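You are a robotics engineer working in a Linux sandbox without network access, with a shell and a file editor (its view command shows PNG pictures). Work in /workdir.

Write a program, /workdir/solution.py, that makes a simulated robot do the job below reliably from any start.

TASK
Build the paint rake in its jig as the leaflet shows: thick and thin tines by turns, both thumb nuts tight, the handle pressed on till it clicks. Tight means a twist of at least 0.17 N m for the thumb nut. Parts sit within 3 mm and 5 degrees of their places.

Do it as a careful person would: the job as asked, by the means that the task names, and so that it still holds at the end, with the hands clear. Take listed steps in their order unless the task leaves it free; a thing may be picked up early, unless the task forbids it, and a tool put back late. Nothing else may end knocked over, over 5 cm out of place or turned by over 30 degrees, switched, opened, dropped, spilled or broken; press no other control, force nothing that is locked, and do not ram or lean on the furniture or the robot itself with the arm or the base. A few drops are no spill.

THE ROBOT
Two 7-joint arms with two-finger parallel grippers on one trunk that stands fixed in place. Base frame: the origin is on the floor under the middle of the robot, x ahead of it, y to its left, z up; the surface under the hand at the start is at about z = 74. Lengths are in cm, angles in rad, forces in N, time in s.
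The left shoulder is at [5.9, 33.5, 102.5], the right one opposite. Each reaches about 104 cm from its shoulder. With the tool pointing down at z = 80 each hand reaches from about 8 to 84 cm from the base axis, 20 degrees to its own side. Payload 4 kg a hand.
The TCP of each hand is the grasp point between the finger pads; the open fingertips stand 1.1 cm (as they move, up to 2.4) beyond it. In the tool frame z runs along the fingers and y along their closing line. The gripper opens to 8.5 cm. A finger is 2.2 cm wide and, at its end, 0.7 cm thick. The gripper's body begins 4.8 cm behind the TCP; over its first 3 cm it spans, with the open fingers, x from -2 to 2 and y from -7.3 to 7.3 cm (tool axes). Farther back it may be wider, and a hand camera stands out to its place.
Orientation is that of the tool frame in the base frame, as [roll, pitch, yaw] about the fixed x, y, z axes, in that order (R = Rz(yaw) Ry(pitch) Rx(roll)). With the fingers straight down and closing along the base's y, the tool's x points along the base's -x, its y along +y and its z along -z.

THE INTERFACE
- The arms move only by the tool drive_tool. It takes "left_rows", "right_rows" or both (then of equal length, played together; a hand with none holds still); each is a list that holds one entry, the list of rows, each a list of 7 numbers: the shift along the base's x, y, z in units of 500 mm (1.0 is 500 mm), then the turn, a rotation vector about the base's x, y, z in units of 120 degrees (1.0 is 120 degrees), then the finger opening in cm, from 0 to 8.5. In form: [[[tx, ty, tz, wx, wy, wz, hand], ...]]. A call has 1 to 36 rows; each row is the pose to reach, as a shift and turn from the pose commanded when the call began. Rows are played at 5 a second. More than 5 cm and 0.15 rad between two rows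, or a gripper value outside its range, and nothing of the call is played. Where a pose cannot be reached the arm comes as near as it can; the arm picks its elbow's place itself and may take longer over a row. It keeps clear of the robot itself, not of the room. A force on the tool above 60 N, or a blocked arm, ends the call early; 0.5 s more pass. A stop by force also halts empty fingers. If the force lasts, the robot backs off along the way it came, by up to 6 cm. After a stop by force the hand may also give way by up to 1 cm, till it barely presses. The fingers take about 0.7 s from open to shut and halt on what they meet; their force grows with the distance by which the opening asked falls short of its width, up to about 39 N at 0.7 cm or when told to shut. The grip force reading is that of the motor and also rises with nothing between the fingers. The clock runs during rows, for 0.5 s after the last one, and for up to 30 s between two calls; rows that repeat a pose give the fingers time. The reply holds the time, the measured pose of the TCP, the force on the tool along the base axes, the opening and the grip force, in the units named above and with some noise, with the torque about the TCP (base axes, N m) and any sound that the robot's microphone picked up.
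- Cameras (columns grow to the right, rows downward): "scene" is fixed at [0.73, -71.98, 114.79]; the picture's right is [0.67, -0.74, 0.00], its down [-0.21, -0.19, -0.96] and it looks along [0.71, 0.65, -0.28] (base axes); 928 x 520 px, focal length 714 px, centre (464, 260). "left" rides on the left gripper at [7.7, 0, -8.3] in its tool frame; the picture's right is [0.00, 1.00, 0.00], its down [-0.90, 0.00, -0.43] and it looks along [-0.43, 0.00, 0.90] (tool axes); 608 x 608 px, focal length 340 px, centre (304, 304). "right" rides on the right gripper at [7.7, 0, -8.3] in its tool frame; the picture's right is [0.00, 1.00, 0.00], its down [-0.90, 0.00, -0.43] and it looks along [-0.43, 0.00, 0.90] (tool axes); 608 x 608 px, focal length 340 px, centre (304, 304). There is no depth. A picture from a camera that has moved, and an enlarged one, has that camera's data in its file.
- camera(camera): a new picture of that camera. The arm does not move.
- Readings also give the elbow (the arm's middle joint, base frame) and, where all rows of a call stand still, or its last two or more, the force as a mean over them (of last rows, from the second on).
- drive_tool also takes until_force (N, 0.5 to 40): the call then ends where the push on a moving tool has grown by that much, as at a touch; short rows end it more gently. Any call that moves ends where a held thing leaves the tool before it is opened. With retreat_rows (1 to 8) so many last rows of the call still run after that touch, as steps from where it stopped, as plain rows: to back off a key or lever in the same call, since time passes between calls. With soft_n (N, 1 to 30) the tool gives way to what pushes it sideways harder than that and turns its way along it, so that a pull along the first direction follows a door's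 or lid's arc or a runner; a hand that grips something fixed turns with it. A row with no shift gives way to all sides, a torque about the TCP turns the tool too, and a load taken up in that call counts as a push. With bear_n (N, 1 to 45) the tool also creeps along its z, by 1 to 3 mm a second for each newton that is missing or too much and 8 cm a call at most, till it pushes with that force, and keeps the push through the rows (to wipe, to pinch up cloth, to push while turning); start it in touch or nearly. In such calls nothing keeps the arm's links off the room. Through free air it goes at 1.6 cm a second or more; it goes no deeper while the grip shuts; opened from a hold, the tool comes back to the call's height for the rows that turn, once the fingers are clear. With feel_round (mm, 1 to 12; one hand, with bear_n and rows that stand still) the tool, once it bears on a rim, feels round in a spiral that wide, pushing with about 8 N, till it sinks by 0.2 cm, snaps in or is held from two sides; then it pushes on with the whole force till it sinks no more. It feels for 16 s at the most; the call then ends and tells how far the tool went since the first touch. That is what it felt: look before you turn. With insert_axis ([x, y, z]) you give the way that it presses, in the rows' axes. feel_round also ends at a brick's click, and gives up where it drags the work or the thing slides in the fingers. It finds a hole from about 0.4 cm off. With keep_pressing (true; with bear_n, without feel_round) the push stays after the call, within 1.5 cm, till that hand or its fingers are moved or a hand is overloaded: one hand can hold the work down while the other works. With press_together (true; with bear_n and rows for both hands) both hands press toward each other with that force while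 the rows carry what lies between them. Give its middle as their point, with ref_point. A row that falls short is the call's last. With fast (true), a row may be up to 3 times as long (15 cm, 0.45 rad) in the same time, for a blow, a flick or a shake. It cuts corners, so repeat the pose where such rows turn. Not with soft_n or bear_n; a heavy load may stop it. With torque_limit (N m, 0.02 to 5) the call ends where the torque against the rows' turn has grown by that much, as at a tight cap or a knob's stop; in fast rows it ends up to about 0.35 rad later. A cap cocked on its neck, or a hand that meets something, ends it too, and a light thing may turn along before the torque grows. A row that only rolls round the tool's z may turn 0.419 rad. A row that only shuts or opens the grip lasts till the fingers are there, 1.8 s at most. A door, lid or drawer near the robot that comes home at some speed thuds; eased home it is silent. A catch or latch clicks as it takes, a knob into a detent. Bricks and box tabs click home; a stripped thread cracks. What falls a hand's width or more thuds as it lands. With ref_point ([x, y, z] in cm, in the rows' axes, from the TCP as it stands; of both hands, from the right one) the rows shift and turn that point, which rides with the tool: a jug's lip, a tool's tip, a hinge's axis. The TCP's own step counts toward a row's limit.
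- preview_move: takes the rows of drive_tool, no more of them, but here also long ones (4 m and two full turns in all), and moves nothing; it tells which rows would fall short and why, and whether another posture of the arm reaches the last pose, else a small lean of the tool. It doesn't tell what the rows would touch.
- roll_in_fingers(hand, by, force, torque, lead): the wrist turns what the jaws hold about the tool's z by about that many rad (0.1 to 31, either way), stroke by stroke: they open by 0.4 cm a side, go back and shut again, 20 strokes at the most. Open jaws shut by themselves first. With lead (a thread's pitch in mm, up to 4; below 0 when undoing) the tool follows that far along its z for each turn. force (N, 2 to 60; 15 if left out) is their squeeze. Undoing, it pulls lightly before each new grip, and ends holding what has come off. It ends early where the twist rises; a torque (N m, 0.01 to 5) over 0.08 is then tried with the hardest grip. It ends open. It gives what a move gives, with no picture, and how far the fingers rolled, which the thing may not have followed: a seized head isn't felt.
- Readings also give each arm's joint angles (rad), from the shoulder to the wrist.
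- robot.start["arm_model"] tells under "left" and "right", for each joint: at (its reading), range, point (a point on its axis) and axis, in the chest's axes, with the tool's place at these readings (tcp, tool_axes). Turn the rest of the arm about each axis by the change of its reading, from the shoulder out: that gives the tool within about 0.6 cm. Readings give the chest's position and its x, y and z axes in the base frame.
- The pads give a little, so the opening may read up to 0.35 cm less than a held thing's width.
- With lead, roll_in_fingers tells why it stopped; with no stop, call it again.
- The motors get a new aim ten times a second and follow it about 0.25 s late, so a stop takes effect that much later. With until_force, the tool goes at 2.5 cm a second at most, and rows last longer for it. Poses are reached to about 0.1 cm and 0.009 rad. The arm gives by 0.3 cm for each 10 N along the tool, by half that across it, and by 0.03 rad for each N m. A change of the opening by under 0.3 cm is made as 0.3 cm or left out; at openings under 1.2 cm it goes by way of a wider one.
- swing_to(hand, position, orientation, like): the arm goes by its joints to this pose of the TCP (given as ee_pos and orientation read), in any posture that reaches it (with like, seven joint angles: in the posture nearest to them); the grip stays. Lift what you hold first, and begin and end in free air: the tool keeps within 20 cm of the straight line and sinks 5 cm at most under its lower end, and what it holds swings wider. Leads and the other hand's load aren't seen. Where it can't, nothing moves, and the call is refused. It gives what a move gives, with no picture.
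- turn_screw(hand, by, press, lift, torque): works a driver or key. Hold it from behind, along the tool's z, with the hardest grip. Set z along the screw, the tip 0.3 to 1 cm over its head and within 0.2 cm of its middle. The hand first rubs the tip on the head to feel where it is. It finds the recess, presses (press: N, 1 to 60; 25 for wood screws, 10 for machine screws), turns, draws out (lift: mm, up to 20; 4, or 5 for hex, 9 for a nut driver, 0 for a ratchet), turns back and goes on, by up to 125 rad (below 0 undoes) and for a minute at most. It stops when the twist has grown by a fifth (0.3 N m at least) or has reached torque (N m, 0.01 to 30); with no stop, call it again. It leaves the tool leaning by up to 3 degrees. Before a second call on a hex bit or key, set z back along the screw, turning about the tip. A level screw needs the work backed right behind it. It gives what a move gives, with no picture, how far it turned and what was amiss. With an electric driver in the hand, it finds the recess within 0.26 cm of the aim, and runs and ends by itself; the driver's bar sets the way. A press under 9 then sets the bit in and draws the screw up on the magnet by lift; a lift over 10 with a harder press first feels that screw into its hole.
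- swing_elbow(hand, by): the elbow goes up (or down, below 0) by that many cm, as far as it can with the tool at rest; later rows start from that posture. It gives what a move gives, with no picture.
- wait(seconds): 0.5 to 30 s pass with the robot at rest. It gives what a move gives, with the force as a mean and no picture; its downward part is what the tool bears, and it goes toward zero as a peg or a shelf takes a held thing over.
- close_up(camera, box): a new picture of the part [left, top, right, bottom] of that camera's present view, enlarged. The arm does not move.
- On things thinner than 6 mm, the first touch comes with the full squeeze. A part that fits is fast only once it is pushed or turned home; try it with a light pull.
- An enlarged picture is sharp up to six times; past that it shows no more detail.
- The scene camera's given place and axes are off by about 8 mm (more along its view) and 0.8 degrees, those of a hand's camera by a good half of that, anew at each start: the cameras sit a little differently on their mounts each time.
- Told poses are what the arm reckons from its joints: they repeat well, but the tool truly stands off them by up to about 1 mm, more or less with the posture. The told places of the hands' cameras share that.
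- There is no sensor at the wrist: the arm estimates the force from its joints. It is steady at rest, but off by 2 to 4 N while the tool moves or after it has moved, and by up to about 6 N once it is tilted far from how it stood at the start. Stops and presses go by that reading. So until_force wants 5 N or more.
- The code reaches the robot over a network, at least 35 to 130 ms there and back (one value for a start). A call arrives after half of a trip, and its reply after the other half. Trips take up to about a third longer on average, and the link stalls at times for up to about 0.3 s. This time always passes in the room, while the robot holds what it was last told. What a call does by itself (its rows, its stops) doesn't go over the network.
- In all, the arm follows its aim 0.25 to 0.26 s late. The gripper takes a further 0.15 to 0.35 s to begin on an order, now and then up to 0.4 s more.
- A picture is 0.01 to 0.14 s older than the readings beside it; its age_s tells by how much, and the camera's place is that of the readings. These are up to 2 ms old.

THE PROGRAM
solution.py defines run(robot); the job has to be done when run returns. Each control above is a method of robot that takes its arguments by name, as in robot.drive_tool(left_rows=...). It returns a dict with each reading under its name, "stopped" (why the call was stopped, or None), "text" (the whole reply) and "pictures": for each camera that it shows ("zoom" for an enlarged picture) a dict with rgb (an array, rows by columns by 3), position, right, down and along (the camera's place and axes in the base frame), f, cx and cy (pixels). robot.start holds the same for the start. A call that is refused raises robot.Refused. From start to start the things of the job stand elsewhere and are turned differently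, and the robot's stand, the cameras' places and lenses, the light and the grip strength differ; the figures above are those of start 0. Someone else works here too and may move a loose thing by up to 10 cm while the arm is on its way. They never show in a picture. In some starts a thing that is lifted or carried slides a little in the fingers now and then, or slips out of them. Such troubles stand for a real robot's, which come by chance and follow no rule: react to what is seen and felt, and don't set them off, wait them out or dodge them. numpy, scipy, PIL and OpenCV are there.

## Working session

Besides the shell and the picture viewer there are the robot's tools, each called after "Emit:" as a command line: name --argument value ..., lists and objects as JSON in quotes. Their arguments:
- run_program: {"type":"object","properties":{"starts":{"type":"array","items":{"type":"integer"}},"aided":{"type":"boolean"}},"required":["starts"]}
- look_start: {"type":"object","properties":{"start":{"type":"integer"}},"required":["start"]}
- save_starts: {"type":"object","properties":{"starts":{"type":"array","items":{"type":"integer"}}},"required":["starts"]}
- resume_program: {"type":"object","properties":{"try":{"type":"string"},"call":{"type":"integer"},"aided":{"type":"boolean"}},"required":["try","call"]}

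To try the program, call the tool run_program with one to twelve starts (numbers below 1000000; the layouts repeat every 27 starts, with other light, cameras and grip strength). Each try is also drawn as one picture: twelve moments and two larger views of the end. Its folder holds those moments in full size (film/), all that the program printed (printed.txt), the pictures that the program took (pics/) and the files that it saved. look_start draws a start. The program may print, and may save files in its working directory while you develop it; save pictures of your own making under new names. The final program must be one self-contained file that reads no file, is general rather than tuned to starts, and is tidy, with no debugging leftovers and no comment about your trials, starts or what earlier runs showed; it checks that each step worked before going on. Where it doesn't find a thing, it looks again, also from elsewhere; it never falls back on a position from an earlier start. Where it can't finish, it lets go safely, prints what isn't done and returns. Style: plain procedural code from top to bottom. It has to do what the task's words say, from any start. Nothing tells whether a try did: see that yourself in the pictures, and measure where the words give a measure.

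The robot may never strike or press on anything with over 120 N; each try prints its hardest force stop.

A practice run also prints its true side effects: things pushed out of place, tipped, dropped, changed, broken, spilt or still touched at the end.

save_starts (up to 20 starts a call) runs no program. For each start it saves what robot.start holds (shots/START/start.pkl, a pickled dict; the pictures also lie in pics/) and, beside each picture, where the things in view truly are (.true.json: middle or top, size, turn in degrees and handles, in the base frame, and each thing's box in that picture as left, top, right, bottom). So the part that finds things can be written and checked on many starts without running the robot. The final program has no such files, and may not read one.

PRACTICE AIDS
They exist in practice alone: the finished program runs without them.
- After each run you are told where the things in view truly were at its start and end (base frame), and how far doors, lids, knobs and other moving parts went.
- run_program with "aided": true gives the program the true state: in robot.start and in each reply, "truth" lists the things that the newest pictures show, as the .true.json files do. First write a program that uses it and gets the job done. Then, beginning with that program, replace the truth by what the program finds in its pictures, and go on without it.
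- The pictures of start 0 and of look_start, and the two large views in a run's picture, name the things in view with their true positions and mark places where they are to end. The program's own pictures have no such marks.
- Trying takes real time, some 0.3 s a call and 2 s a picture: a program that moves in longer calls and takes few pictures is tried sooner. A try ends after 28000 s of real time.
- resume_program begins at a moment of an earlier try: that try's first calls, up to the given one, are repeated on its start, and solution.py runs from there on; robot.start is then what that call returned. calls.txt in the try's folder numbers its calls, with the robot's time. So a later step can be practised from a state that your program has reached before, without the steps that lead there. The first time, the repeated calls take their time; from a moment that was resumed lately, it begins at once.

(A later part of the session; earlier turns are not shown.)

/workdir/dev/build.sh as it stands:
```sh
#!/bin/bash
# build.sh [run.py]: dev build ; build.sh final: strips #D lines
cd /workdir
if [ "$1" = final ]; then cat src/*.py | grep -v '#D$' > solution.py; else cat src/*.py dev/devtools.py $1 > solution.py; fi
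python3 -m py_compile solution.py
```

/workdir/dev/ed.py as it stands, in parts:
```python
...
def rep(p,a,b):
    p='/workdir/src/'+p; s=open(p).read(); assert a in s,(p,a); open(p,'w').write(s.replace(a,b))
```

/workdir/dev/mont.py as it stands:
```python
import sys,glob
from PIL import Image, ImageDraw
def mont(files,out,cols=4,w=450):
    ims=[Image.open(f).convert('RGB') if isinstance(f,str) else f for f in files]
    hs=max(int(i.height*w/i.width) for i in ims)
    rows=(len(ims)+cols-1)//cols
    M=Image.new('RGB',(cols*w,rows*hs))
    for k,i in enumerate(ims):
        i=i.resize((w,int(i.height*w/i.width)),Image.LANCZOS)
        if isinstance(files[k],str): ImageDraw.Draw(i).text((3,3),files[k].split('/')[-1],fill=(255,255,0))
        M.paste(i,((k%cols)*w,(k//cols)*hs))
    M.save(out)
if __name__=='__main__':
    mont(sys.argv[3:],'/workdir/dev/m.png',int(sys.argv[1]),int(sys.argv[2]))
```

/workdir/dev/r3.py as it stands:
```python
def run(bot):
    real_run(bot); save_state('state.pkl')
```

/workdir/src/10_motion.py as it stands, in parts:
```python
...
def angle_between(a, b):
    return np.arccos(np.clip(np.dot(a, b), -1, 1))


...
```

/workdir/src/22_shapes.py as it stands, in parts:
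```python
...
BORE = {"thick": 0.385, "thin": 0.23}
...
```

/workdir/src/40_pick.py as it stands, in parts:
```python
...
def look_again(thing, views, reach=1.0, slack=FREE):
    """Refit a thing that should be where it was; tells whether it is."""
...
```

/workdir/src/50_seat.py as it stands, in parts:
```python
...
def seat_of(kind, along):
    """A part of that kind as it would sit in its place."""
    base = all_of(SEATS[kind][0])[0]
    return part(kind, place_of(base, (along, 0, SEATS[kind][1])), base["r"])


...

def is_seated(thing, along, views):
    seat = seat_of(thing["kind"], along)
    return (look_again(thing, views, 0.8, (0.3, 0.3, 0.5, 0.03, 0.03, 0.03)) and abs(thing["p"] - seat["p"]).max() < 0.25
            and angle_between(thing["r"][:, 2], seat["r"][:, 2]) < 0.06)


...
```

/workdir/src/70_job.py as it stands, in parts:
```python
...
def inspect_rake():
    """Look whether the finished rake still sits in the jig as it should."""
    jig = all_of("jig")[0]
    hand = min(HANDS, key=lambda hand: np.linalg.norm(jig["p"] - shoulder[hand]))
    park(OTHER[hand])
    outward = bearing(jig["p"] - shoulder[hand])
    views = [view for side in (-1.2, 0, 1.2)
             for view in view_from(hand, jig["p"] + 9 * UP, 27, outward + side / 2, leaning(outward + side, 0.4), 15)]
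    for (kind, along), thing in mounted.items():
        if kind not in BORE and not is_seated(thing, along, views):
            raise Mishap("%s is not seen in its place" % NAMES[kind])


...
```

Emit:
run_program --starts '[74,72,56,58]'

```text
start 74: the program ran to its end; ended at 1098 s after 596 calls; force stops 0; side effects: none; picture: runs/031_start74/film.png
truly, at the start (base frame, cm): rake jig middle [64.0, -8.1, 77.3], turned 14.0 degrees; rake spine middle [58.0, -42.0, 77.1], turned -61.0 degrees; thick tine middle [62.5, 16.4, 77.6], turned -90.0 degrees; thin tine middle [67.5, 29.6, 77.6], turned -90.0 degrees; thick tine middle [62.5, 29.6, 77.6], turned -90.0 degrees; thin tine middle [67.5, 20.8, 77.6], turned -90.0 degrees; thick tine middle [67.5, 25.2, 77.6], turned -90.0 degrees; thin tine middle [62.5, 20.8, 77.6], turned -90.0 degrees; thick tine middle [62.5, 25.2, 77.6], turned -90.0 degrees; clamp bar middle [64.8, -38.3, 76.1], turned -79.0 degrees; thumb nut middle [74.7, -29.8, 75.5], turned 58.0 degrees; thumb nut middle [75.6, -35.4, 75.5], turned 94.0 degrees; rake handle middle [76.1, -42.3, 76.3], turned 135.0 degrees; parts board middle [65.5, 23.0, 76.5], turned -90.0 degrees; parts board middle [66.4, -37.9, 74.4], turned -79.0 degrees; paint-stained t-shirt middle [71.0, 48.5, 79.4], its own corners (two of the hem, then the upper outer ends) [[73.1, 57.9, 74.2], [72.7, 54.2, 74.1], [63.2, 58.4, 76.1], [69.4, 58.0, 74.2]], the middle of its top edge [71.1, 43.6, 83.9], 12% lying open
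truly, at the end (base frame, cm): rake jig middle [63.5, -8.3, 77.3], turned 13.0 degrees; rake spine middle [63.5, -8.3, 82.0], turned 13.0 degrees; thick tine middle [56.5, -9.9, 79.7], turned -31.0 degrees; thin tine middle [68.1, -7.2, 79.7], turned -31.0 degrees; thick tine middle [70.5, -6.6, 79.7], turned -42.0 degrees; thin tine middle [58.8, -9.4, 79.7], turned -28.0 degrees; thick tine middle [65.8, -7.7, 79.7], turned -33.0 degrees; thin tine middle [63.5, -8.3, 79.7], turned -17.0 degrees; thick tine middle [61.1, -8.8, 79.7], turned -30.0 degrees; clamp bar middle [63.4, -8.2, 83.4], turned -166.0 degrees; thumb nut middle [53.6, -10.6, 83.8], turned 4.0 degrees; thumb nut middle [73.4, -5.9, 83.8], turned -5.0 degrees; rake handle middle [63.5, -8.2, 87.1], turned -71.0 degrees; parts board middle [66.4, -37.9, 74.4], turned -79.0 degrees; paint-stained t-shirt middle [71.0, 48.5, 79.4], its own corners (two of the hem, then the upper outer ends) [[73.1, 57.9, 74.2], [72.7, 54.2, 74.1], [63.2, 58.4, 76.1], [69.4, 58.0, 74.2]], the middle of its top edge [71.1, 43.6, 83.9], 12% lying open; parts board middle [65.4, 23.0, 76.5], turned -90.0 degrees
The rake is built.

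start 72: the program ran to its end; ended at 976 s after 513 calls; force stops 0; side effects: none; picture: runs/031_start72/film.png
truly, at the start (base frame, cm): rake jig middle [60.4, 0.2, 77.3], turned -57.0 degrees; rake spine middle [54.0, -31.0, 77.1], turned -90.0 degrees; thick tine middle [57.5, 21.4, 77.6], turned -90.0 degrees; thin tine middle [62.5, 34.6, 77.6], turned -90.0 degrees; thick tine middle [57.5, 34.6, 77.6], turned -90.0 degrees; thin tine middle [62.5, 25.8, 77.6], turned -90.0 degrees; thick tine middle [62.5, 30.2, 77.6], turned -90.0 degrees; thin tine middle [57.5, 25.8, 77.6], turned -90.0 degrees; thick tine middle [57.5, 30.2, 77.6], turned -90.0 degrees; clamp bar middle [59.8, -31.0, 76.1], turned -90.0 degrees; thumb nut middle [65.6, -18.1, 75.5], turned -127.0 degrees; thumb nut middle [69.9, -28.4, 75.5], turned 167.0 degrees; rake handle middle [64.7, -35.2, 76.2], turned -46.0 degrees; parts board middle [61.5, -31.0, 74.4], turned -90.0 degrees; parts board middle [60.5, 28.0, 76.5], turned -90.0 degrees
truly, at the end (base frame, cm): rake jig middle [59.4, 1.8, 77.3], turned -58.0 degrees; rake spine middle [59.3, 1.8, 82.0], turned -58.0 degrees; thick tine middle [63.2, -4.2, 79.7], turned -103.0 degrees; thin tine middle [56.7, 5.9, 79.7], turned -103.0 degrees; thick tine middle [55.5, 7.9, 79.7], turned -108.0 degrees; thin tine middle [59.3, 1.8, 79.7], turned -104.0 degrees; thick tine middle [58.0, 3.8, 79.7], turned -110.0 degrees; thin tine middle [61.9, -2.3, 79.7], turned -107.0 degrees; thick tine middle [60.6, -0.2, 79.7], turned -106.0 degrees; clamp bar middle [59.4, 1.8, 83.4], turned -58.0 degrees; thumb nut middle [64.8, -6.8, 83.8], turned -126.0 degrees; thumb nut middle [53.9, 10.4, 83.8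], turned 52.0 degrees; rake handle middle [59.4, 1.8, 87.1], turned -62.0 degrees; parts board middle [60.5, 28.0, 76.5], turned -90.0 degrees; parts board middle [61.5, -31.0, 74.4], turned -90.0 degrees; paint-stained t-shirt middle [66.0, 53.5, 79.4], its own corners (two of the hem, then the upper outer ends) [[68.1, 62.9, 74.2], [67.7, 59.2, 74.1], [58.2, 63.3, 76.1], [64.4, 63.0, 74.2]], the middle of its top edge [66.2, 48.6, 83.9], 12% lying open
The rake is built.

start 56: the program ran to its end; ended at 1370 s after 770 calls; force stops 0; side effects: none; picture: runs/031_start56/film.png
truly, at the start (base frame, cm): rake jig middle [59.5, 4.3, 77.3], turned -56.0 degrees; rake spine middle [81.6, -36.7, 75.0], turned -88.0 degrees; thick tine middle [62.5, 26.4, 77.6], turned -90.0 degrees; thick tine middle [62.5, 39.6, 77.6], turned -90.0 degrees; thin tine middle [67.5, 30.8, 77.6], turned -90.0 degrees; thick tine middle [67.5, 35.2, 77.6], turned -90.0 degrees; thin tine middle [62.5, 30.8, 77.6], turned -90.0 degrees; thick tine middle [62.5, 35.2, 77.6], turned -90.0 degrees; clamp bar middle [63.9, -36.8, 76.1], turned 86.0 degrees; thumb nut middle [75.6, -13.2, 75.5], turned 70.0 degrees; thumb nut middle [77.0, -19.5, 75.2], turned -64.0 degrees; rake handle middle [70.4, -37.3, 76.3], turned -132.0 degrees; parts board middle [66.5, -26.0, 74.4], turned -90.0 degrees; parts board middle [65.5, 33.0, 76.5], turned -90.0 degrees
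truly, at the end (base frame, cm): rake jig middle [59.5, 4.3, 77.3], turned -56.0 degrees; rake spine middle [59.5, 4.2, 82.0], turned -56.0 degrees; thick tine middle [63.6, -1.7, 79.7], turned -102.0 degrees; thick tine middle [55.5, 10.2, 79.7], turned -119.0 degrees; thick tine middle [58.2, 6.2, 79.7], turned -98.0 degrees; clamp bar middle [59.5, 4.3, 83.4], turned 124.0 degrees; thumb nut middle [65.3, -4.2, 83.8], turned 41.0 degrees; thumb nut middle [53.8, 12.7, 83.8], turned -172.0 degrees; rake handle middle [59.5, 4.3, 87.1], turned 8.0 degrees; parts board middle [65.5, 33.0, 76.5], turned -90.0 degrees; parts board middle [66.5, -26.0, 74.4], turned -90.0 degrees; paint-stained t-shirt middle [71.0, 58.5, 79.4], its own corners (two of the hem, then the upper outer ends) [[73.1, 67.9, 74.2], [72.7, 64.2, 74.1], [63.2, 68.4, 76.1], [69.4, 68.0, 74.2]], the middle of its top edge [71.1, 53.6, 83.9], 12% lying open
t120 ('spine', 0) the fingers missed the spine
t1098 () the handle slipped out of the fingers
t1224 () the spine is not seen in its place
t1296 () the spine is not seen in its place
t1366 () a thumb nut is not seen in its place
Stopped: dev stop. Not done: look the rake over.

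start 58: the program ran to its end; ended at 1060 s after 555 calls; force stops 0; side effects: none; picture: runs/031_start58/film.png
truly, at the start (base frame, cm): rake jig middle [63.5, -5.6, 77.3], turned 146.0 degrees; rake spine middle [57.5, -39.0, 77.1], turned 80.0 degrees; thick tine middle [62.5, 21.4, 77.6], turned -90.0 degrees; thin tine middle [67.5, 34.6, 77.6], turned -90.0 degrees; thick tine middle [62.5, 34.6, 77.6], turned -90.0 degrees; thin tine middle [67.5, 25.8, 77.6], turned -90.0 degrees; thick tine middle [67.5, 30.2, 77.6], turned -90.0 degrees; thin tine middle [62.5, 25.8, 77.6], turned -90.0 degrees; thick tine middle [62.5, 30.2, 77.6], turned -90.0 degrees; clamp bar middle [64.8, -31.0, 76.1], turned -90.0 degrees; thumb nut middle [72.5, -22.5, 75.5], turned -90.0 degrees; thumb nut middle [75.7, -27.4, 75.5], turned -174.0 degrees; rake handle middle [70.9, -38.5, 76.3], turned 37.0 degrees; parts board middle [65.5, 28.0, 76.5], turned -90.0 degrees; parts board middle [66.5, -31.0, 74.4], turned -90.0 degrees; paint-stained t-shirt middle [71.0, 53.5, 79.4], its own corners (two of the hem, then the upper outer ends) [[73.1, 62.8, 74.2], [72.7, 59.2, 74.1], [63.2, 63.3, 76.1], [69.4, 63.0, 74.2]], the middle of its top edge [71.2, 48.6, 83.9], 12% lying open
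truly, at the end (base frame, cm): rake jig middle [63.1, -5.4, 77.3], turned 145.0 degrees; rake spine middle [63.1, -5.3, 82.0], turned -35.0 degrees; thick tine middle [69.0, -9.4, 79.7], turned -80.0 degrees; thin tine middle [59.1, -2.6, 79.7], turned -87.0 degrees; thick tine middle [57.1, -1.3, 79.7], turned -85.0 degrees; thin tine middle [67.0, -8.1, 79.7], turned -79.0 degrees; thick tine middle [61.1, -4.0, 79.7], turned -80.0 degrees; thin tine middle [63.0, -5.4, 79.7], turned -85.0 degrees; thick tine middle [65.0, -6.7, 79.7], turned -80.0 degrees; clamp bar middle [63.0, -5.3, 83.4], turned 145.0 degrees; thumb nut middle [71.5, -11.1, 83.8], turned -113.0 degrees; thumb nut middle [54.7, 0.5, 83.8], turned 55.0 degrees; rake handle middle [63.0, -5.3, 87.1], turned -97.0 degrees; parts board middle [65.5, 28.0, 76.5], turned -90.0 degrees; parts board middle [66.5, -31.0, 74.4], turned -90.0 degrees; paint-stained t-shirt middle [71.0, 53.5, 79.4], its own corners (two of the hem, then the upper outer ends) [[73.1, 62.8, 74.2], [72.7, 59.2, 74.1], [63.2, 63.3, 76.1], [69.4, 63.0, 74.2]], the middle of its top edge [71.2, 48.6, 83.9], 12% lying open
The rake is built.
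```

View /workdir/runs/031_start56/film.png

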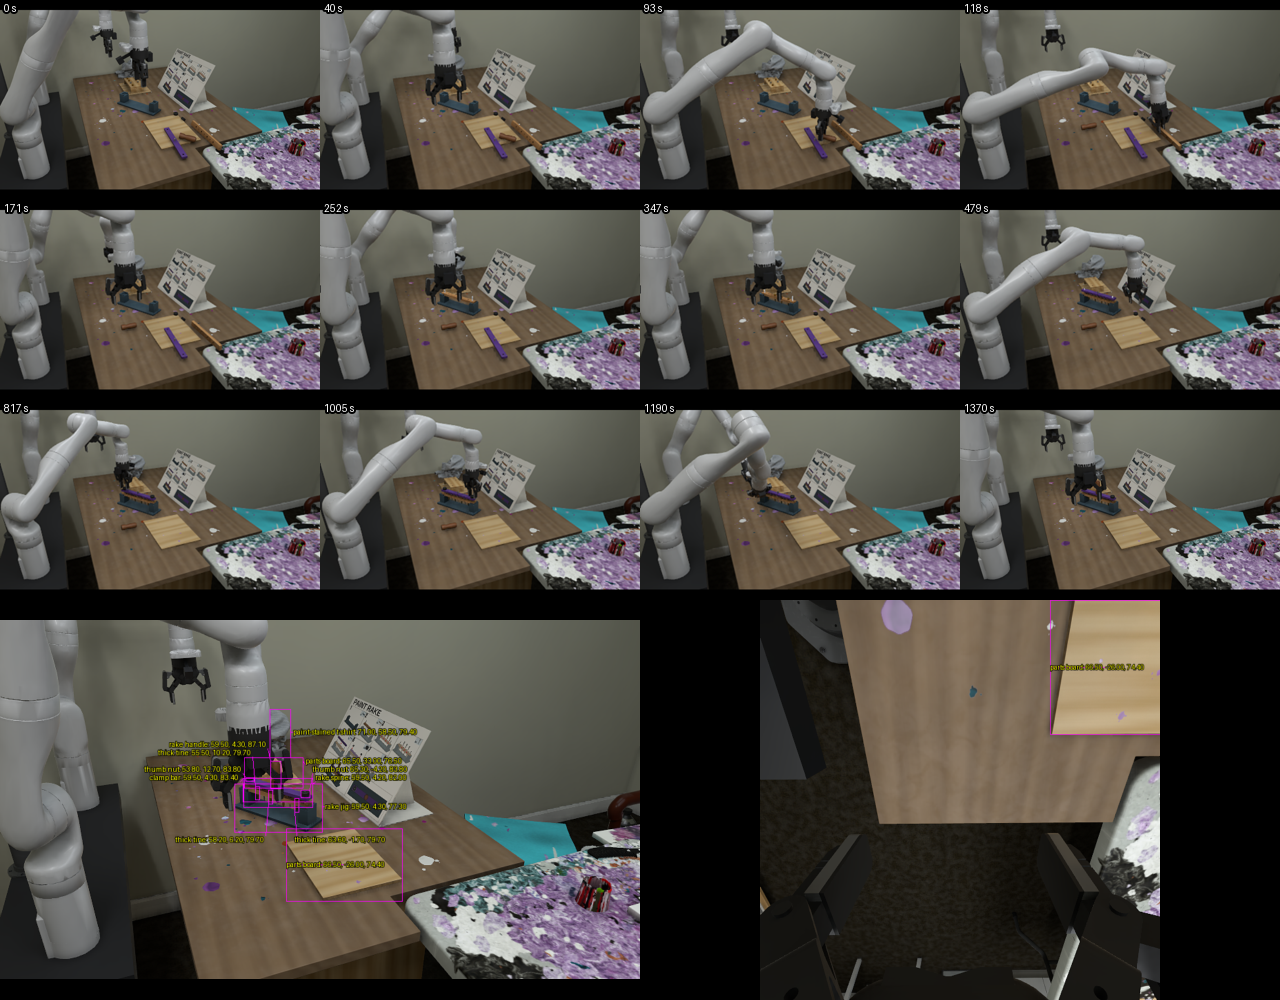

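```bash
cd /workdir; grep -v '^  call' runs/031_start56/log.txt | awk '/press the handle/,0' | cut -c1-170 | grep -v stock | head -70; grep -n 'grasp\|MISHAP' runs/031_start56/log.txt | cut -c1-200; cat dev/notes.py
```

```text
===== press the handle on ()
t1089 look handle p [ 44.07 -16.07  75.31] d [-0.09  0.01 -0.11] rot [-0.13 -0.64 -0.09] s0.85 n109 #114
t1090 look handle p [ 44.08 -16.07  75.31] d [ 0.01  0.   -0.  ] rot [-0.28 -0.14 -0.01] s0.87 n219 #115
  grasp right handle colour [np.float32(0.76)] cost 3.3 z [-0. -0. -1.] tips [-1.   -0.06  1.08] gap 4.4
MISHAP t1098 the handle slipped out of the fingers
t1167 look handle p [ 43.84 -17.5   75.33] d [-0.06 -0.02 -0.12] rot [-0.32 -1.05  0.07] s0.85 n109 #116
t1168 look handle p [ 43.83 -17.49  75.32] d [-0.01  0.   -0.01] rot [-0.53 -0.15 -0.09] s0.87 n219 #117
  grasp right handle colour [np.float32(0.68)] cost 3.3 z [-0. -0. -1.] tips [-0.99 -0.03  1.1 ] gap 4.4
t1176 hold handle p [ 43.87 -17.54  78.35] d [ 0.01 -0.03 -0.  ] rot [0.02 0.27 0.18] s0.84 n95 #118
t1181 hold handle p [48.01  0.02 85.05] d [ 0. -0.  0.] rot [0.05 0.3  0.02] s0.84 n95 #119
t1184 look handle p [48.07  0.11 85.21] d [0.09 0.03 0.2 ] rot [-1.18  0.01 -0.74] s0.83 n109 #120
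t1186 look handle p [48.07  0.11 85.2 ] d [ 0.01 -0.01  0.01] rot [0.05 0.22 0.13] s0.84 n221 #121
  grasp left handle colour [np.float32(0.86)] cost 2.6 z [ 0.11 -0.71 -0.7 ] tips [-0.   -0.01  4.8 ] gap 4.3
t1203 hold handle p [48.1   0.09 85.17] d [-0.01  0.04  0.01] rot [ 0.03 -0.25 -0.06] s0.82 n101 #122
t1206 look clamp p [59.51  4.32 82.14] d [-0.07 -0.02  0.02] rot [-0.04 -0.01 -0.15] s0.80 n56 #123
t1207 look clamp p [59.51  4.31 82.23] d [ 0.   -0.    0.08] rot [-0.03 -0.06 -0.16] s0.82 n130 #124
t1208 hold handle p [59.49  4.31 85.11] d [-0.01  0.01  0.01] rot [-0.02 -0.02 -0.06] s0.84 n102 #125
settled 0.029
short 0.18 [ 0.04  0.03 -0.18] [ 0.  -0.2  2.8]
===== slide the jig back to its place ()
===== look the rake over ()
t1224 look spine p [59.56  4.33 79.47] d [ 0.03 -0.04 -0.28] rot [ 0.53 -0.13  0.23] s0.72 n126 #126
MISHAP t1224 the spine is not seen in its place
t1296 look spine p [59.55  4.29 79.57] d [-0.01 -0.04  0.09] rot [-0.1  -0.28 -0.02] s0.73 n126 #127
MISHAP t1296 the spine is not seen in its place
t1366 look spine p [59.53  4.32 79.54] d [-0.04  0.04  0.01] rot [-0.08  0.19 -0.04] s0.78 n126 #128
t1366 look clamp p [59.57  4.35 82.04] d [ 0.04  0.05 -0.15] rot [ 0.75 -0.78 -0.2 ] s0.75 n191 #129
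t1366 look nut p [65.36 -4.21 83.19] d [ 0.13 -0.09  0.05] rot [-0.97 -0.16 -0.04] s0.69 n312 #130
MISHAP t1366 a thumb nut is not seen in its place
29:  grasp right handle colour [np.float32(0.76)] cost 3.9 z [-0. -0. -1.] tips [-1.01 -0.06  1.08] gap 3.7
36:  grasp right spine colour [np.float32(0.94)] cost 6.5 z [ 0.11 -0.1  -0.99] tips [ 3.89 -0.69  1.07] gap 4.0
38:MISHAP t120 the fingers missed the spine
57:  grasp right spine colour [np.float32(0.64)] cost 4.2 z [ 0.11 -0.1  -0.99] tips [ 3.91 -0.78  0.75] gap 3.2
64:  grasp left spine colour [np.float32(0.65)] cost 2.7 z [-0.12 -0.7  -0.71] tips [-0.    0.02  0.22] gap 4.2
78:  grasp left thick colour [np.float32(0.93), np.float32(0.0)] cost 0.2 z [-0. -0. -1.] tips [ 0.01 -0.01  0.29] gap 2.8
91:  grasp left thick colour [np.float32(0.92), np.float32(0.0)] cost 0.2 z [-0. -0. -1.] tips [-0.02  0.06  0.22] gap 2.8
104:  grasp left thick colour [np.float32(0.94), np.float32(0.0)] cost 0.2 z [-0. -0. -1.] tips [0.01 0.02 0.19] gap 2.8
117:  grasp left thick colour [np.float32(0.91), np.float32(0.0)] cost 0.2 z [-0. -0. -1.] tips [0.01 0.   0.17] gap 2.8
130:  grasp left thin colour [np.float32(0.9), np.float32(0.0)] cost 0.2 z [-0. -0. -1.] tips [ 0.   -0.01  0.17] gap 2.8
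143:  grasp left thin colour [np.float32(0.9), np.float32(0.0)] cost 0.2 z [-0. -0. -1.] tips [0.   0.01 0.16] gap 2.8
156:  grasp left thin colour [np.float32(0.9), np.float32(0.0)] cost 0.2 z [-0. -0. -1.] tips [0.   0.01 0.17] gap 2.8
169:  grasp right clamp colour [np.float32(0.9)] cost 0.4 z [-0.  0. -1.] tips [ 0.   -0.01  0.19] gap 4.2
181:  grasp right nut colour [np.float32(0.62)] cost 3.6 z [ 0.14 -0.06 -0.99] tips [ 0.05 -0.01  0.24] gap 4.1
187:  grasp right nut colour [np.float32(0.69)] cost 0.1 z [-0. -0. -1.] tips [-0.01  0.01  0.29] gap 4.1
205:  grasp right nut colour [np.float32(0.93)] cost 4.2 z [ 0.15  0.03 -0.99] tips [0.16 0.03 0.47] gap 4.1
211:  grasp right nut colour [np.float32(0.83)] cost 0.1 z [-0. -0. -1.] tips [0.   0.01 0.3 ] gap 4.1
271:  grasp right handle colour [np.float32(0.76)] cost 3.3 z [-0. -0. -1.] tips [-1.   -0.06  1.08] gap 4.4
274:MISHAP t1098 the handle slipped out of the fingers
293:  grasp right handle colour [np.float32(0.68)] cost 3.3 z [-0. -0. -1.] tips [-0.99 -0.03  1.1 ] gap 4.4
299:  grasp left handle colour [np.float32(0.86)] cost 2.6 z [ 0.11 -0.71 -0.7 ] tips [-0.   -0.01  4.8 ] gap 4.3
312:MISHAP t1224 the spine is not seen in its place
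331:MISHAP t1296 the spine is not seen in its place
351:MISHAP t1366 a thumb nut is not seen in its place
exec(open('/workdir/dev/lib.py').read())
ims=[]
for a in sys.argv[1:]:
    if '_' in a: run=glob.glob('/workdir/runs/'+a.replace('_','_start'))[0]; continue
    N=pickle.load(open(f'{run}/n{int(a):03d}.pkl','rb'))
    for v in N['views'][-2:]:
        for m in v['moving']:
            if m['kind'] not in SHAPES: hand_body(m['p'],m['r'],m['kind'])
        im=draw(v,[N['new']],60,400,1.3,[] if N['tag']=='hold' else N['things']) or Image.fromarray(v['rgb']); ims.append(im)
mont(ims,'/workdir/dev/m.png',min(4,len(ims)),400)
```

```bash
cd /workdir; python3 dev/notes.py 031_56 126 130 24 25 2>&1 | tail -3; sed -n 1,66p runs/031_start56/log.txt | cut -c1-190; sed -n 312,352p runs/031_start56/log.txt | grep 'stock' | cut -c1-120; for s in 74 72 58; do awk '/look the rake over/,0' runs/031_start$s/log.txt | cut -c1-150; done
```

```text
===== find the parts ()
  cal right 9 marks 193 good 115 obs 520.0
  cal right 9 marks 115 good 102 obs 504.0
  cal right 9 marks 102 good 98 obs 465.0
  cal right [0.31 0.39 0.52] [-0.39 -0.11  0.38] miss [0.015, 0.045] z [73.96 73.98 74.   74.89]
  cal left 9 marks 216 good 98 obs 457.0
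  cal left 9 marks 98 good 78 obs 367.0
  cal left 9 marks 78 good 67 obs 312.0
  cal left [ 0.24  0.19 -0.  ] [-0.41  0.55 -0.01] miss [0.018, 0.04] z [74.01 74.03 74.06 74.8 ]
  stock leaflet [82.    7.16 74.  ] [0.3  0.02 0.96] yaw-87 s0.00
  stock board [ 66.51 -25.98  73.89] [ 0. -0.  1.] yaw90 s0.80
  stock rack [65.57 32.99 73.97] [0. 0. 1.] yaw90 s0.74
  stock jig [59.54  4.26 74.  ] [0.01 0.   1.  ] yaw124 s0.75
  stock clamp [ 63.92 -36.76  74.85] [0. 0. 1.] yaw86 s0.82
  stock spine [ 79.52 -36.71  75.62] [ 0.95  0.04 -0.32] yaw92 s0.83
  stock handle [ 67.66 -34.43  76.31] [ 0.69 -0.72 -0.02] yaw18 s0.80
  stock nut [ 75.63 -13.12  74.83] [-0.07 -0.06  1.  ] yaw-9 s0.84
  stock nut [ 76.65 -19.43  74.72] [0.65 0.01 0.76] yaw3 s0.77
  stock thick [62.57 39.64 79.02] [-0.01 -0.02  1.  ] yaw1 s0.86
  stock thick [67.59 35.22 79.07] [-0.01 -0.01  1.  ] yaw-0 s0.83
  stock thick [62.56 26.39 79.2 ] [-0.01 -0.    1.  ] yaw6 s0.83
  stock thick [62.58 35.23 79.01] [-0.01 -0.01  1.  ] yaw-6 s0.82
  stock thin [67.59 39.67 78.94] [-0.01 -0.01  1.  ] yaw-1 s0.80
  stock thin [62.55 30.78 79.11] [ 0.   -0.01  1.  ] yaw-4 s0.75
  stock thin [67.52 30.78 79.14] [-0.   -0.02  1.  ] yaw-4 s0.75
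===== keep the handle from rolling off ()
t87 look handle p [ 67.6  -34.41  76.22] d [-0.06  0.02 -0.09] rot [-0.72 -0.36  0.18] s0.86 n109 #0
t88 look handle p [ 67.61 -34.42  76.22] d [ 0.01 -0.01 -0.01] rot [-0.8  -0.55 -0.01] s0.87 n219 #1
  grasp right handle colour [np.float32(0.76)] cost 3.9 z [-0. -0. -1.] tips [-1.01 -0.06  1.08] gap 3.7
  call drive_tool {'until_force': 10} t 92.7 right [ 68.44 -35.14  77.45] F [1.8 0.3 1.8] op 3.72  []
t97 hold handle p [ 67.6  -34.43  79.21] d [-0.01 -0.05  0.01] rot [-0.01  0.49  0.08] s0.85 n94 #2
  call drive_tool {'until_force': 6} t 103.8 right [ 45.11 -16.06  76.71] F [-0.4 -0.8  3.7] op 2.77  []
===== lay the spine in the jig ('spine', 0)
t110 look spine p [ 79.51 -36.76  75.69] d [-0.01 -0.04  0.06] rot [0.24 0.13 0.07] s0.84 n299 #3
t111 look spine p [ 79.49 -36.74  75.67] d [-0.02  0.02 -0.02] rot [ 0.2   1.16 -0.01] s0.79 n584 #4
  grasp right spine colour [np.float32(0.94)] cost 6.5 z [ 0.11 -0.1  -0.99] tips [ 3.89 -0.69  1.07] gap 4.0
  call drive_tool {'until_force': 10} t 114.5 right [ 79.75 -32.59  76.9 ] F [2.9 0.6 2. ] op 4.03  []
MISHAP t120 the fingers missed the spine
  stock leaflet [82.    7.16 74.  ] [0.3  0.02 0.96] yaw-87 s0.00
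  stock board [ 66.51 -25.98  73.91] [ 0. -0.  1.] yaw90 s0.79
  stock rack [65.58 33.01 73.94] [-0.  0.  1.] yaw90 s0.75
  stock jig [59.57  4.28 74.01] [0. 0. 1.] yaw124 s0.75
  stock clamp [ 63.89 -36.74  74.9 ] [-0. -0.  1.] yaw86 s0.84
  stock spine [ 79.53 -36.7   75.27] [1.   0.05 0.01] yaw93 s0.76
  stock handle [ 44.17 -16.08  75.42] [ 1. -0. -0.] yaw85 s0.79
  stock nut [ 75.61 -13.14  74.85] [-0.08 -0.05  1.  ] yaw-14 s0.80
  stock nut [ 76.55 -19.42  74.84] [ 0.66 -0.01  0.75] yaw-7 s0.78
  stock thick [62.6  39.64 78.96] [-0.01 -0.01  1.  ] yaw-6 s0.86
  stock thick [62.56 26.4  79.15] [-0.02 -0.    1.  ] yaw2 s0.85
  stock thick [67.57 35.18 79.14] [-0.01 -0.01  1.  ] yaw-3 s0.83
  stock thick [62.59 35.19 79.07] [-0.01  0.    1.  ] yaw-21 s0.83
  stock thin [67.59 39.64 78.98] [-0.   -0.01  1.  ] yaw-1 s0.80
  stock thin [67.54 30.79 79.12] [-0.01 -0.01  1.  ] yaw-1 s0.76
  stock thin [62.54 30.78 79.09] [-0.   -0.01  1.  ] yaw7 s0.73
t192 look spine p [ 79.59 -36.71  75.23] d [ 0.06 -0.01 -0.04] rot [ 0.58 -1.96  0.14] s0.84 n264 #5
t193 look spine p [ 79.59 -36.71  75.21] d [ 0.   -0.   -0.02] rot [ 0.08 -0.01  0.01] s0.82 n362 #6
  grasp right spine colour [np.float32(0.64)] cost 4.2 z [ 0.11 -0.1  -0.99] tips [ 3.91 -0.78  0.75] gap 3.2
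  call drive_tool {'until_force': 10} t 197.6 right [ 79.95 -32.43  76.8 ] F [0.8 0.9 1.9] op 3.19  []
t202 hold spine p [ 79.48 -36.76  78.25] d [-0.03 -0.06 -0.  ] rot [ 0.07  0.42 -0.21] s0.73 n61 #7
t202 hold spine p [ 79.52 -36.72  78.4 ] d [-0.01  0.   -0.15] rot [-2.82 -0.22  0.16] s0.80 n58 #8
t209 hold spine p [41.92  0.03 84.92] d [-0.  0.  0.] rot [-0.06  0.01 -0.  ] s0.81 n58 #9
t214 look spine p [42.03  0.11 84.94] d [ 0.14  0.09 -0.  ] rot [ 1.09 -0.21 -0.43] s0.88 n285 #10
t215 look spine p [42.02  0.11 84.91] d [ 0.01 -0.02 -0.02] rot [ 0.3   0.11 -0.15] s0.88 n498 #11
  grasp left spine colour [np.float32(0.65)] cost 2.7 z [-0.12 -0.7  -0.71] tips [-0.    0.02  0.22] gap 4.2
  call drive_tool {'until_force': 10} t 218.1 left [42.36  1.8  86.64] F [-1.3  1.7 -1.8] op 4.26  []
  call swing_to {'hand': 'right', 'position': [42, -40, 102], 'like': [-0.3, 0.3, -0.1, 1.7, 0.0, 1.2, 1.8], 'orientation': [3.141592653589793, 0.0, 1.5707963267948966]} t 231.2 right [ 42.0
  stock leaflet [82.    7.16 74.  ] [0.3  0.02 0.96] yaw-87 s0.00
  stock board [ 66.5  -25.98  73.92] [ 0. -0.  1.] yaw90 s0.82
  stock rack [65.56 33.   73.95] [ 0. -0.  1.] yaw90 s0.74
  stock jig [59.57  4.28 74.02] [ 0. -0.  1.] yaw124 s0.82
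  stock clamp [59.52  4.31 82.24] [-0.  0.  1.] yaw124 s0.82
  stock spine [59.56  4.33 79.49] [-0.   -0.01  1.  ] yaw124 s0.72
  stock nut [65.23 -4.11 83.19] [ 0.01 -0.    1.  ] yaw124 s0.86
  stock nut [53.87 12.76 83.22] [ 0. -0.  1.] yaw124 s0.84
  stock thick [55.65 10.16 81.25] [ 0.   -0.01  1.  ] yaw124 s0.86
  stock thick [63.72 -1.71 81.19] [ 0.01 -0.01  1.  ] yaw124 s0.86
  stock thick [58.3   6.19 81.21] [ 0.01 -0.    1.  ] yaw124 s0.86
  stock thick [61.06  2.22 81.26] [ 0.01 -0.01  1.  ] yaw124 s0.86
  stock thin [56.97  8.15 81.15] [ 0. -0.  1.] yaw125 s0.78
  stock thin [62.39  0.23 81.23] [0.01 0.   1.  ] yaw124 s0.74
  stock thin [59.68  4.18 81.25] [ 0.01 -0.01  1.  ] yaw124 s0.70
  stock handle [59.52  4.32 83.24] [-0.  0.  1.] yaw124 s0.00
  stock leaflet [82.    7.16 74.  ] [0.3  0.02 0.96] yaw-87 s0.00
  stock board [ 66.51 -25.97  73.9 ] [ 0. -0.  1.] yaw90 s0.79
  stock rack [65.58 33.01 73.94] [-0. -0.  1.] yaw90 s0.70
  stock jig [59.61  4.28 73.98] [-0. -0.  1.] yaw124 s0.82
  stock clamp [59.53  4.3  82.19] [-0.  0.  1.] yaw125 s0.82
  stock spine [59.57  4.28 79.52] [-0.01 -0.01  1.  ] yaw124 s0.73
  stock nut [65.24 -4.12 83.15] [ 0. -0.  1.] yaw124 s0.86
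  stock nut [53.87 12.75 83.17] [-0. -0.  1.] yaw124 s0.84
  stock thick [55.66 10.14 81.2 ] [-0.   -0.01  1.  ] yaw124 s0.86
  stock thick [63.73 -1.72 81.15] [ 0.   -0.01  1.  ] yaw124 s0.86
  stock thick [58.31  6.18 81.16] [ 0.   -0.01  1.  ] yaw124 s0.86
  stock thick [61.07  2.2  81.22] [ 0.01 -0.01  1.  ] yaw124 s0.86
  stock thin [56.98  8.13 81.1 ] [-0. -0.  1.] yaw125 s0.78
  stock thin [62.4   0.22 81.19] [ 0. -0.  1.] yaw124 s0.74
  stock thin [59.69  4.17 81.2 ] [ 0.   -0.01  1.  ] yaw124 s0.70
  stock handle [59.52  4.3  83.19] [-0.  0.  1.] yaw125 s0.00
===== look the rake over ()
t1096 look spine p [63.46 -8.17 79.7 ] d [-0.02  0.11 -0.04] rot [-0.18 -0.19  0.03] s0.84 n156 #116
t1096 look clamp p [63.41 -8.12 82.12] d [-0.06  0.12  0.02] rot [0.09 0.12 0.04] s0.83 n157 #117
t1096 look nut p [ 53.51 -10.57  83.22] d [-0.05  0.01  0.08] rot [ 0.46  0.15 -0.01] s0.75 n296 #118
t1096 look nut p [73.34 -5.78 83.13] d [-0.07  0.06 -0.  ] rot [-0.04 -0.8   0.02] s0.71 n312 #119
t1096 look handle p [63.39 -8.13 83.11] d [-0.08  0.11  0.01] rot [0.24 0.01 0.01] s0.84 n381 #120
===== look the rake over ()
t972 look spine p [59.31  1.85 79.74] d [ 0.02 -0.02  0.01] rot [0.01 0.02 0.35] s0.80 n234 #111
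t972 look clamp p [59.34  1.88 82.17] d [0.03 0.03 0.08] rot [ 0.36 -0.17  0.54] s0.78 n192 #112
t972 look nut p [64.77 -6.75 83.19] d [0.05 0.05 0.07] rot [-0.74 -0.24  0.05] s0.71 n312 #113
t972 look nut p [53.84 10.44 83.17] d [-0.01 -0.06  0.13] rot [ 0.47 -0.17  0.01] s0.71 n287 #114
t972 look handle p [59.31  1.83 83.23] d [ 0.01 -0.02  0.15] rot [ 0.32 -0.26 -0.2 ] s0.77 n380 #115
===== look the rake over ()
t1057 look spine p [63.02 -5.35 79.7 ] d [-0.04 -0.06 -0.01] rot [ 0.18  0.22 -0.4 ] s0.77 n289 #113
t1057 look clamp p [62.99 -5.35 82.12] d [ 0.06 -0.05  0.1 ] rot [-0.06  0.44  0.35] s0.82 n188 #114
t1057 look nut p [ 71.37 -11.13  83.18] d [-0.04  0.07  0.11] rot [-0.51 -0.21 -0.02] s0.76 n304 #115
t1057 look nut p [54.65  0.4  83.13] d [ 0.03 -0.1   0.17] rot [-0.12  0.11 -0.01] s0.70 n286 #116
t1057 look handle p [62.97 -5.31 83.02] d [ 0.04 -0.01  0.  ] rot [ 0.27 -0.   -0.05] s0.80 n337 #117
```

View /workdir/dev/m.png

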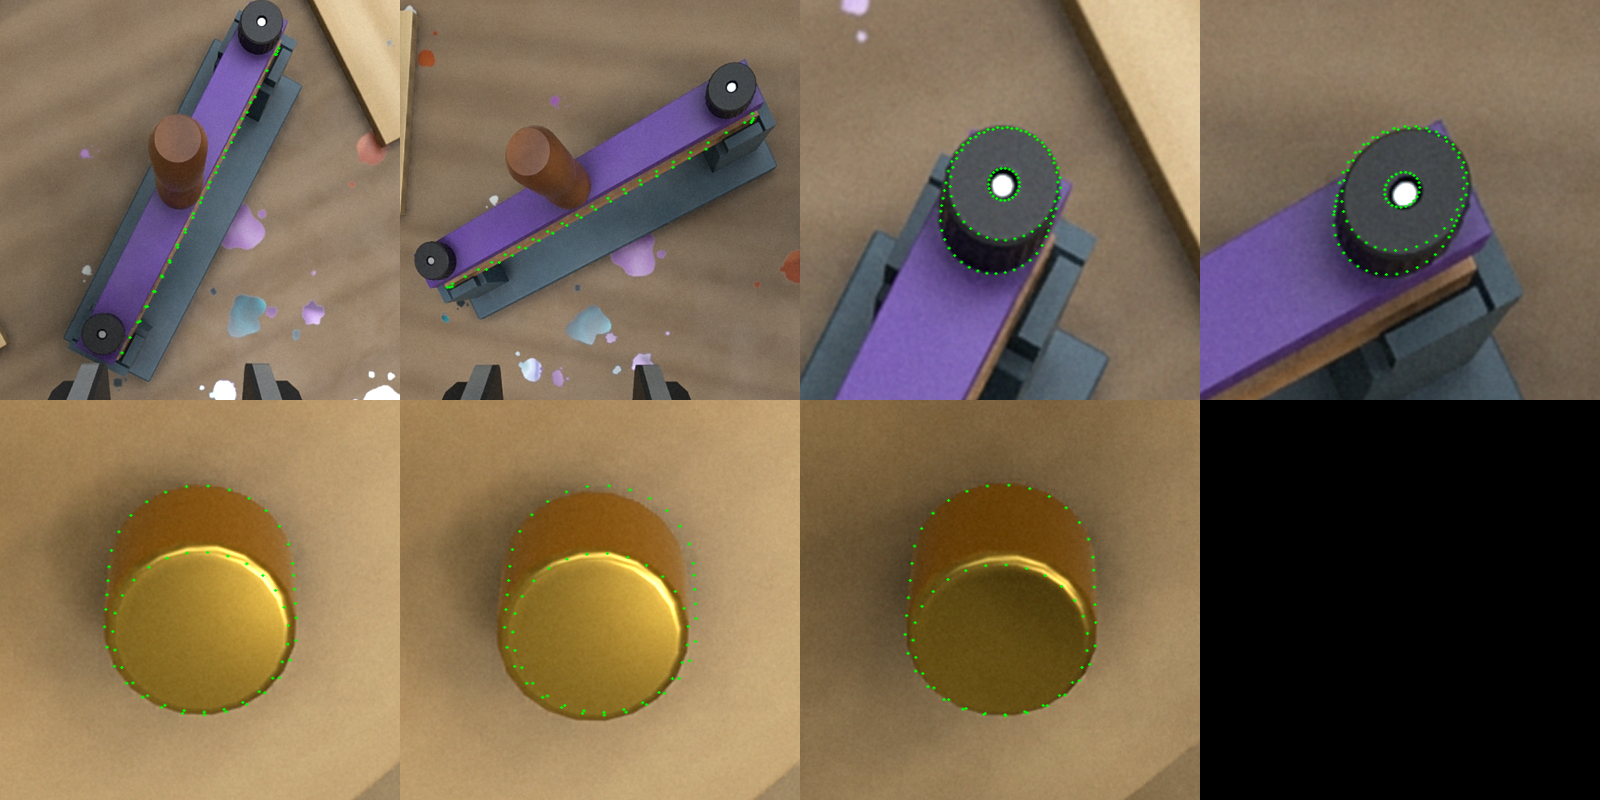

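```bash
cd /workdir; cat > /tmp/e.py <<'EOF'
exec(open('/workdir/dev/ed.py').read())
rep('50_seat.py','''def is_seated(thing, along, views):
    seat = seat_of(thing["kind"], along)
    return (look_again(thing, views, 0.8, (0.3, 0.3, 0.5, 0.03, 0.03, 0.03)) and abs(thing["p"] - seat["p"]).max() < 0.25
            and angle_between(thing["r"][:, 2], seat["r"][:, 2]) < 0.06)''','''def is_seated(thing, along, views, within=0.25):
    seat = seat_of(thing["kind"], along)
    seen = look_again(thing, views, 0.8, (0.3, 0.3, 0.5, 0.03, 0.03, 0.03))
    tilt = angle_between(thing["r"][:, 2], seat["r"][:, 2])
    return seen and abs(thing["p"] - seat["p"]).max() < within and tilt < 0.06''')
rep('70_job.py','''    """Look whether the finished rake still sits in the jig as it should."""''','''    """Look whether the clamp bar, the nuts and the handle, which cover the rest, still sit as they should."""''')
rep('70_job.py','''        if kind not in BORE and not is_seated(thing, along, views):''','''        if kind in ("clamp", "nut", "handle") and not is_seated(thing, along, views, 0.4):''')
EOF
cat dev/ed.py; python3 /tmp/e.py; cat dev/lib.py | head -60; ls runs/031_start56 | grep -v '^n[0-9]' | head -30
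```

```text
def sub(p,a,b,new):
    p='/workdir/src/'+p; s=open(p).read(); i=s.index(a); j=s.index(b,i) if b else len(s)
    open(p,'w').write(s[:i]+new+s[j:])
def rep(p,a,b):
    p='/workdir/src/'+p; s=open(p).read(); assert a in s,(p,a); open(p,'w').write(s.replace(a,b))
import glob,pickle,json,sys,time
sys.path.insert(0,'/workdir/dev')
for f in sorted(glob.glob('/workdir/src/*.py')): exec(compile(open(f).read(),f,'exec'))
from PIL import Image
from mont import mont
np.set_printoptions(precision=2,suppress=True,linewidth=200)
for h in HANDS: shoulder[h]=np.array([5.9,33.5*SIDE[h],102.5])
KIND={'rake jig':'jig','rake spine':'spine','clamp bar':'clamp','thumb nut':'nut','rake handle':'handle','thick tine':'thick','thin tine':'thin'}
def truth(s):
    out=[]
    for t in json.load(open(f'/workdir/shots/{s%27}/pics/000_scene.true.json'))['things']:
        if t['name'] in KIND: out.append(dict(kind=KIND[t['name']],c=np.array(t['centre']),yaw=np.radians(t['yaw']),tilt=t['tilt']))
    return out
CEN={'jig':3.3,'spine':2.25,'clamp':1.2,'nut':.6,'handle':3.9,'thick':-1.5,'thin':-1.5}
def draw(view,things,pad=25,size=450,gain=1.5,others=()):
    P=np.vstack([visible_edges(t,view,[o for o in list(things)+list(others) if o is not t])[0] for t in things])
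    if len(P)<4: return None
    uv=project(view,P); c=(uv.min(0)+uv.max(0))/2; h=np.ptp(uv,axis=0).max()/2+pad; s=size/2/h
    M=np.array([[s,0,size/2-s*c[0]],[0,s,size/2-s*c[1]]])
    im=np.clip(cv2.warpAffine(view['rgb'],M,(size,size),flags=cv2.INTER_CUBIC).astype(float)*gain,0,255).astype(np.uint8)
    for q in (uv-c)*s+size/2: cv2.circle(im,(int(q[0]*16),int(q[1]*16)),14,(0,255,0),-1,cv2.LINE_AA,4)
    return Image.fromarray(im)
SURV={0:'008_start0',**{s:f'009_start{s}' for s in (2,5,6,16,17,19,22,23)}}
def survey_views(s):
    S=pickle.load(open(f'/workdir/runs/{SURV[s]}/survey.pkl','rb')); return [dict(v,moving=[]) for v in S['right']+S['left']]
CAL0={'right':np.array([-0.1544,0.354,0.3127,-0.0017,-0.0088,-0.0044]),'left':np.array([-0.045,0.09,0.356,-0.0008,-0.006,0.0005])}
def log_views(run):
    out=[]
    for l in pickle.load(open(f'/workdir/runs/{run}/log.pkl','rb')):
        h=l['hand']
        if h=='scene': out.append(None);continue
        now[h+'_ee_pos']=l['pose'][0];now[h+'_orientation']=Rotation.from_matrix(l['pose'][1]).as_euler('xyz');now[h+'_opening']=l.get('gap',8.5)
        mount[h]=CAL0[h];out.append(as_view(h,l['pic']))
    return out
def load_stock(run,k=0):
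    S=pickle.load(open(glob.glob('/workdir/runs/'+run.replace('_','_start'))[0]+f'/stock{k}.pkl','rb'))
    things[:]=S['things'];mounted.clear();mounted.update(S['mounted']);held.clear();held.update(S['held']);table.update(S['table']);table_tint.update(S['table_tint'])
    for v in S['views']:
        for m in v['moving']:
            if m['kind'] not in SHAPES: hand_body(m['p'],m['r'],m['kind'])
    return S['views']
def dump_views(*v): pass
def look_closer(kind,target,radius): print('   closer',kind,target,radius); return []
def log(*a): pass
def note(*a): pass
def load_drop(s):
    run=f'/workdir/runs/024_start{s}'; k=len(glob.glob(run+'/stock*.pkl'))-1
    views=load_stock(f'024_{s}',k)
    T=[dict(kind=KIND[t['name']],c=np.array(t['centre']),yaw=np.radians(t['yaw']),tilt=t['tilt']) for t in pickle.load(open(run+'/truth.pkl','rb')) if t['name'] in KIND]
    U=[]
    for t in T:
        if not any(u['kind']==t['kind'] and np.linalg.norm(u['c']-t['c'])<0.5 for u in U): U.append(t)
    return views,U
def crops(views,c,n=3,half=4.5,size=200):
    out=[]
    vs=[v for v in views if in_sight(v,c[None],0.5)[0]]
    for v in sorted(vs,key=lambda v:np.linalg.norm(v['at']-c))[:n]:
        uv=project(v,c); h=half*v['f']/depth_of(v,c); s=size/2/h
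        out.append(Image.fromarray(cv2.warpAffine(v['rgb'],np.array([[s,0,size/2-s*uv[0]],[0,s,size/2-s*uv[1]]]),(size,size),flags=cv2.INTER_CUBIC)))
    return out+[Image.new('RGB',(size,size))]*(n-len(out))
calls.txt
elbow.txt
film
film.png
log.txt
pics
printed.txt
solution.py
state.pkl
state1.pkl
state2.pkl
state3.pkl
state4.pkl
state5.pkl
stock0.pkl
stock1.pkl
stock2.pkl
stock3.pkl
stock4.pkl
```

```bash
cd /workdir; grep -H 'MISHAP' runs/0*/log.txt | sed 's/runs\///; s/\/log.txt:MISHAP//' | grep -v '^02[4-9]_start\(33\|35\|37\|38\)' | cut -c1-110 | tail -70; du -sh runs; df -h /workdir | tail -1
```

```text
011_start1 the thick does not go into its place
017_start27 t372 the fingers met something beside the clamp
017_start28 t336 the clamp is not seen in the fingers
017_start28 t336 the clamp slipped out of the fingers
017_start28 t728 the nut does not go into its place
017_start28 t745 the nut slipped out of the fingers
017_start30 t334 the thin is not where it was
017_start30 t784 the spine is not where it was
017_start30 t857 the spine is not where it was
017_start30 t927 the spine is not where it was
017_start32 t239 the thick slipped out of the fingers
017_start32 t357 a thick tine is not found where a hand can grip it
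017_start32 t417 a thick tine is not found where a hand can grip it
017_start32 t481 a thick tine is not found where a hand can grip it
027_start40 t130 the jig is not where it was
027_start40 t245 the jig is not where it was
027_start40 t386 the jig is not where it was
027_start40 t500 the jig is not where it was
027_start41 t101 the spine slipped out of the fingers
028_start40 t213 the thick slipped out of the fingers
028_start40 t535 the thin slipped out of the fingers
028_start40 t737 the thin slipped out of the fingers
028_start40 t862 the thin slipped out of the fingers
028_start40 t1243 the nut slipped out of the fingers
028_start40 t1352 the right hand was stopped on its way
028_start40 t1361 the right hand was stopped on its way
028_start40 t1362 the right hand was stopped on its way
028_start40 t1363 the right hand was stopped on its way
028_start43 t192 the thick slipped out of the fingers
028_start43 t282 the thick slipped out of the fingers
028_start43 t581 the thin slipped out of the fingers
028_start43 t802 a thin tine is not found where a hand can grip it
028_start43 t952 the thin slipped out of the fingers
028_start44 t307 the thin slipped out of the fingers
028_start44 t413 the thin slipped out of the fingers
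028_start44 t626 the thin slipped out of the fingers
028_start44 t763 the thin slipped out of the fingers
029_start45 t390 the clamp slipped out of the fingers
029_start45 t472 the clamp slipped out of the fingers
029_start45 t761 the nut slipped out of the fingers
029_start45 t1273 no free way to slide the jig
029_start45 t1335 no free way to slide the jig
029_start45 t1396 no free way to slide the jig
029_start45 t1456 no free way to slide the jig
029_start45 t1516 no free way to slide the jig
029_start45 t1576 no free way to slide the jig
029_start46 t240 the thick slipped out of the fingers
029_start46 t531 the nut slipped out of the fingers
029_start46 t1182 the handle slipped out of the fingers
029_start46 t1291 the handle slipped out of the fingers
029_start47 t391 the clamp slipped out of the fingers
029_start47 t500 the clamp slipped out of the fingers
029_start47 t604 the fingers missed the clamp
029_start47 t814 the nut slipped out of the fingers
029_start47 t923 the nut slipped out of the fingers
029_start47 t1633 the handle is not found where a hand can grip it
029_start47 t1733 the handle is not found where a hand can grip it
029_start47 t1822 the handle is not found where a hand can grip it
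029_start47 t1913 the handle is not found where a hand can grip it
029_start48 t143 the spine slipped out of the fingers
029_start48 t254 the spine slipped out of the fingers
029_start48 t618 the nut slipped out of the fingers
029_start48 t716 the nut slipped out of the fingers
029_start48 t951 the nut slipped out of the fingers
031_start56 t120 the fingers missed the spine
031_start56 t1098 the handle slipped out of the fingers
031_start56 t1224 the spine is not seen in its place
031_start56 t1296 the spine is not seen in its place
031_start56 t1366 a thumb nut is not seen in its place
8.2G	runs
/dev/vda        252G  9.7G   72G  12% /
```

```bash
cd /workdir; rm -f runs/0[12]*/n[0-9][0-9][0-9].pkl; dev/build.sh dev/r3.py
```

```text
(no output)
```

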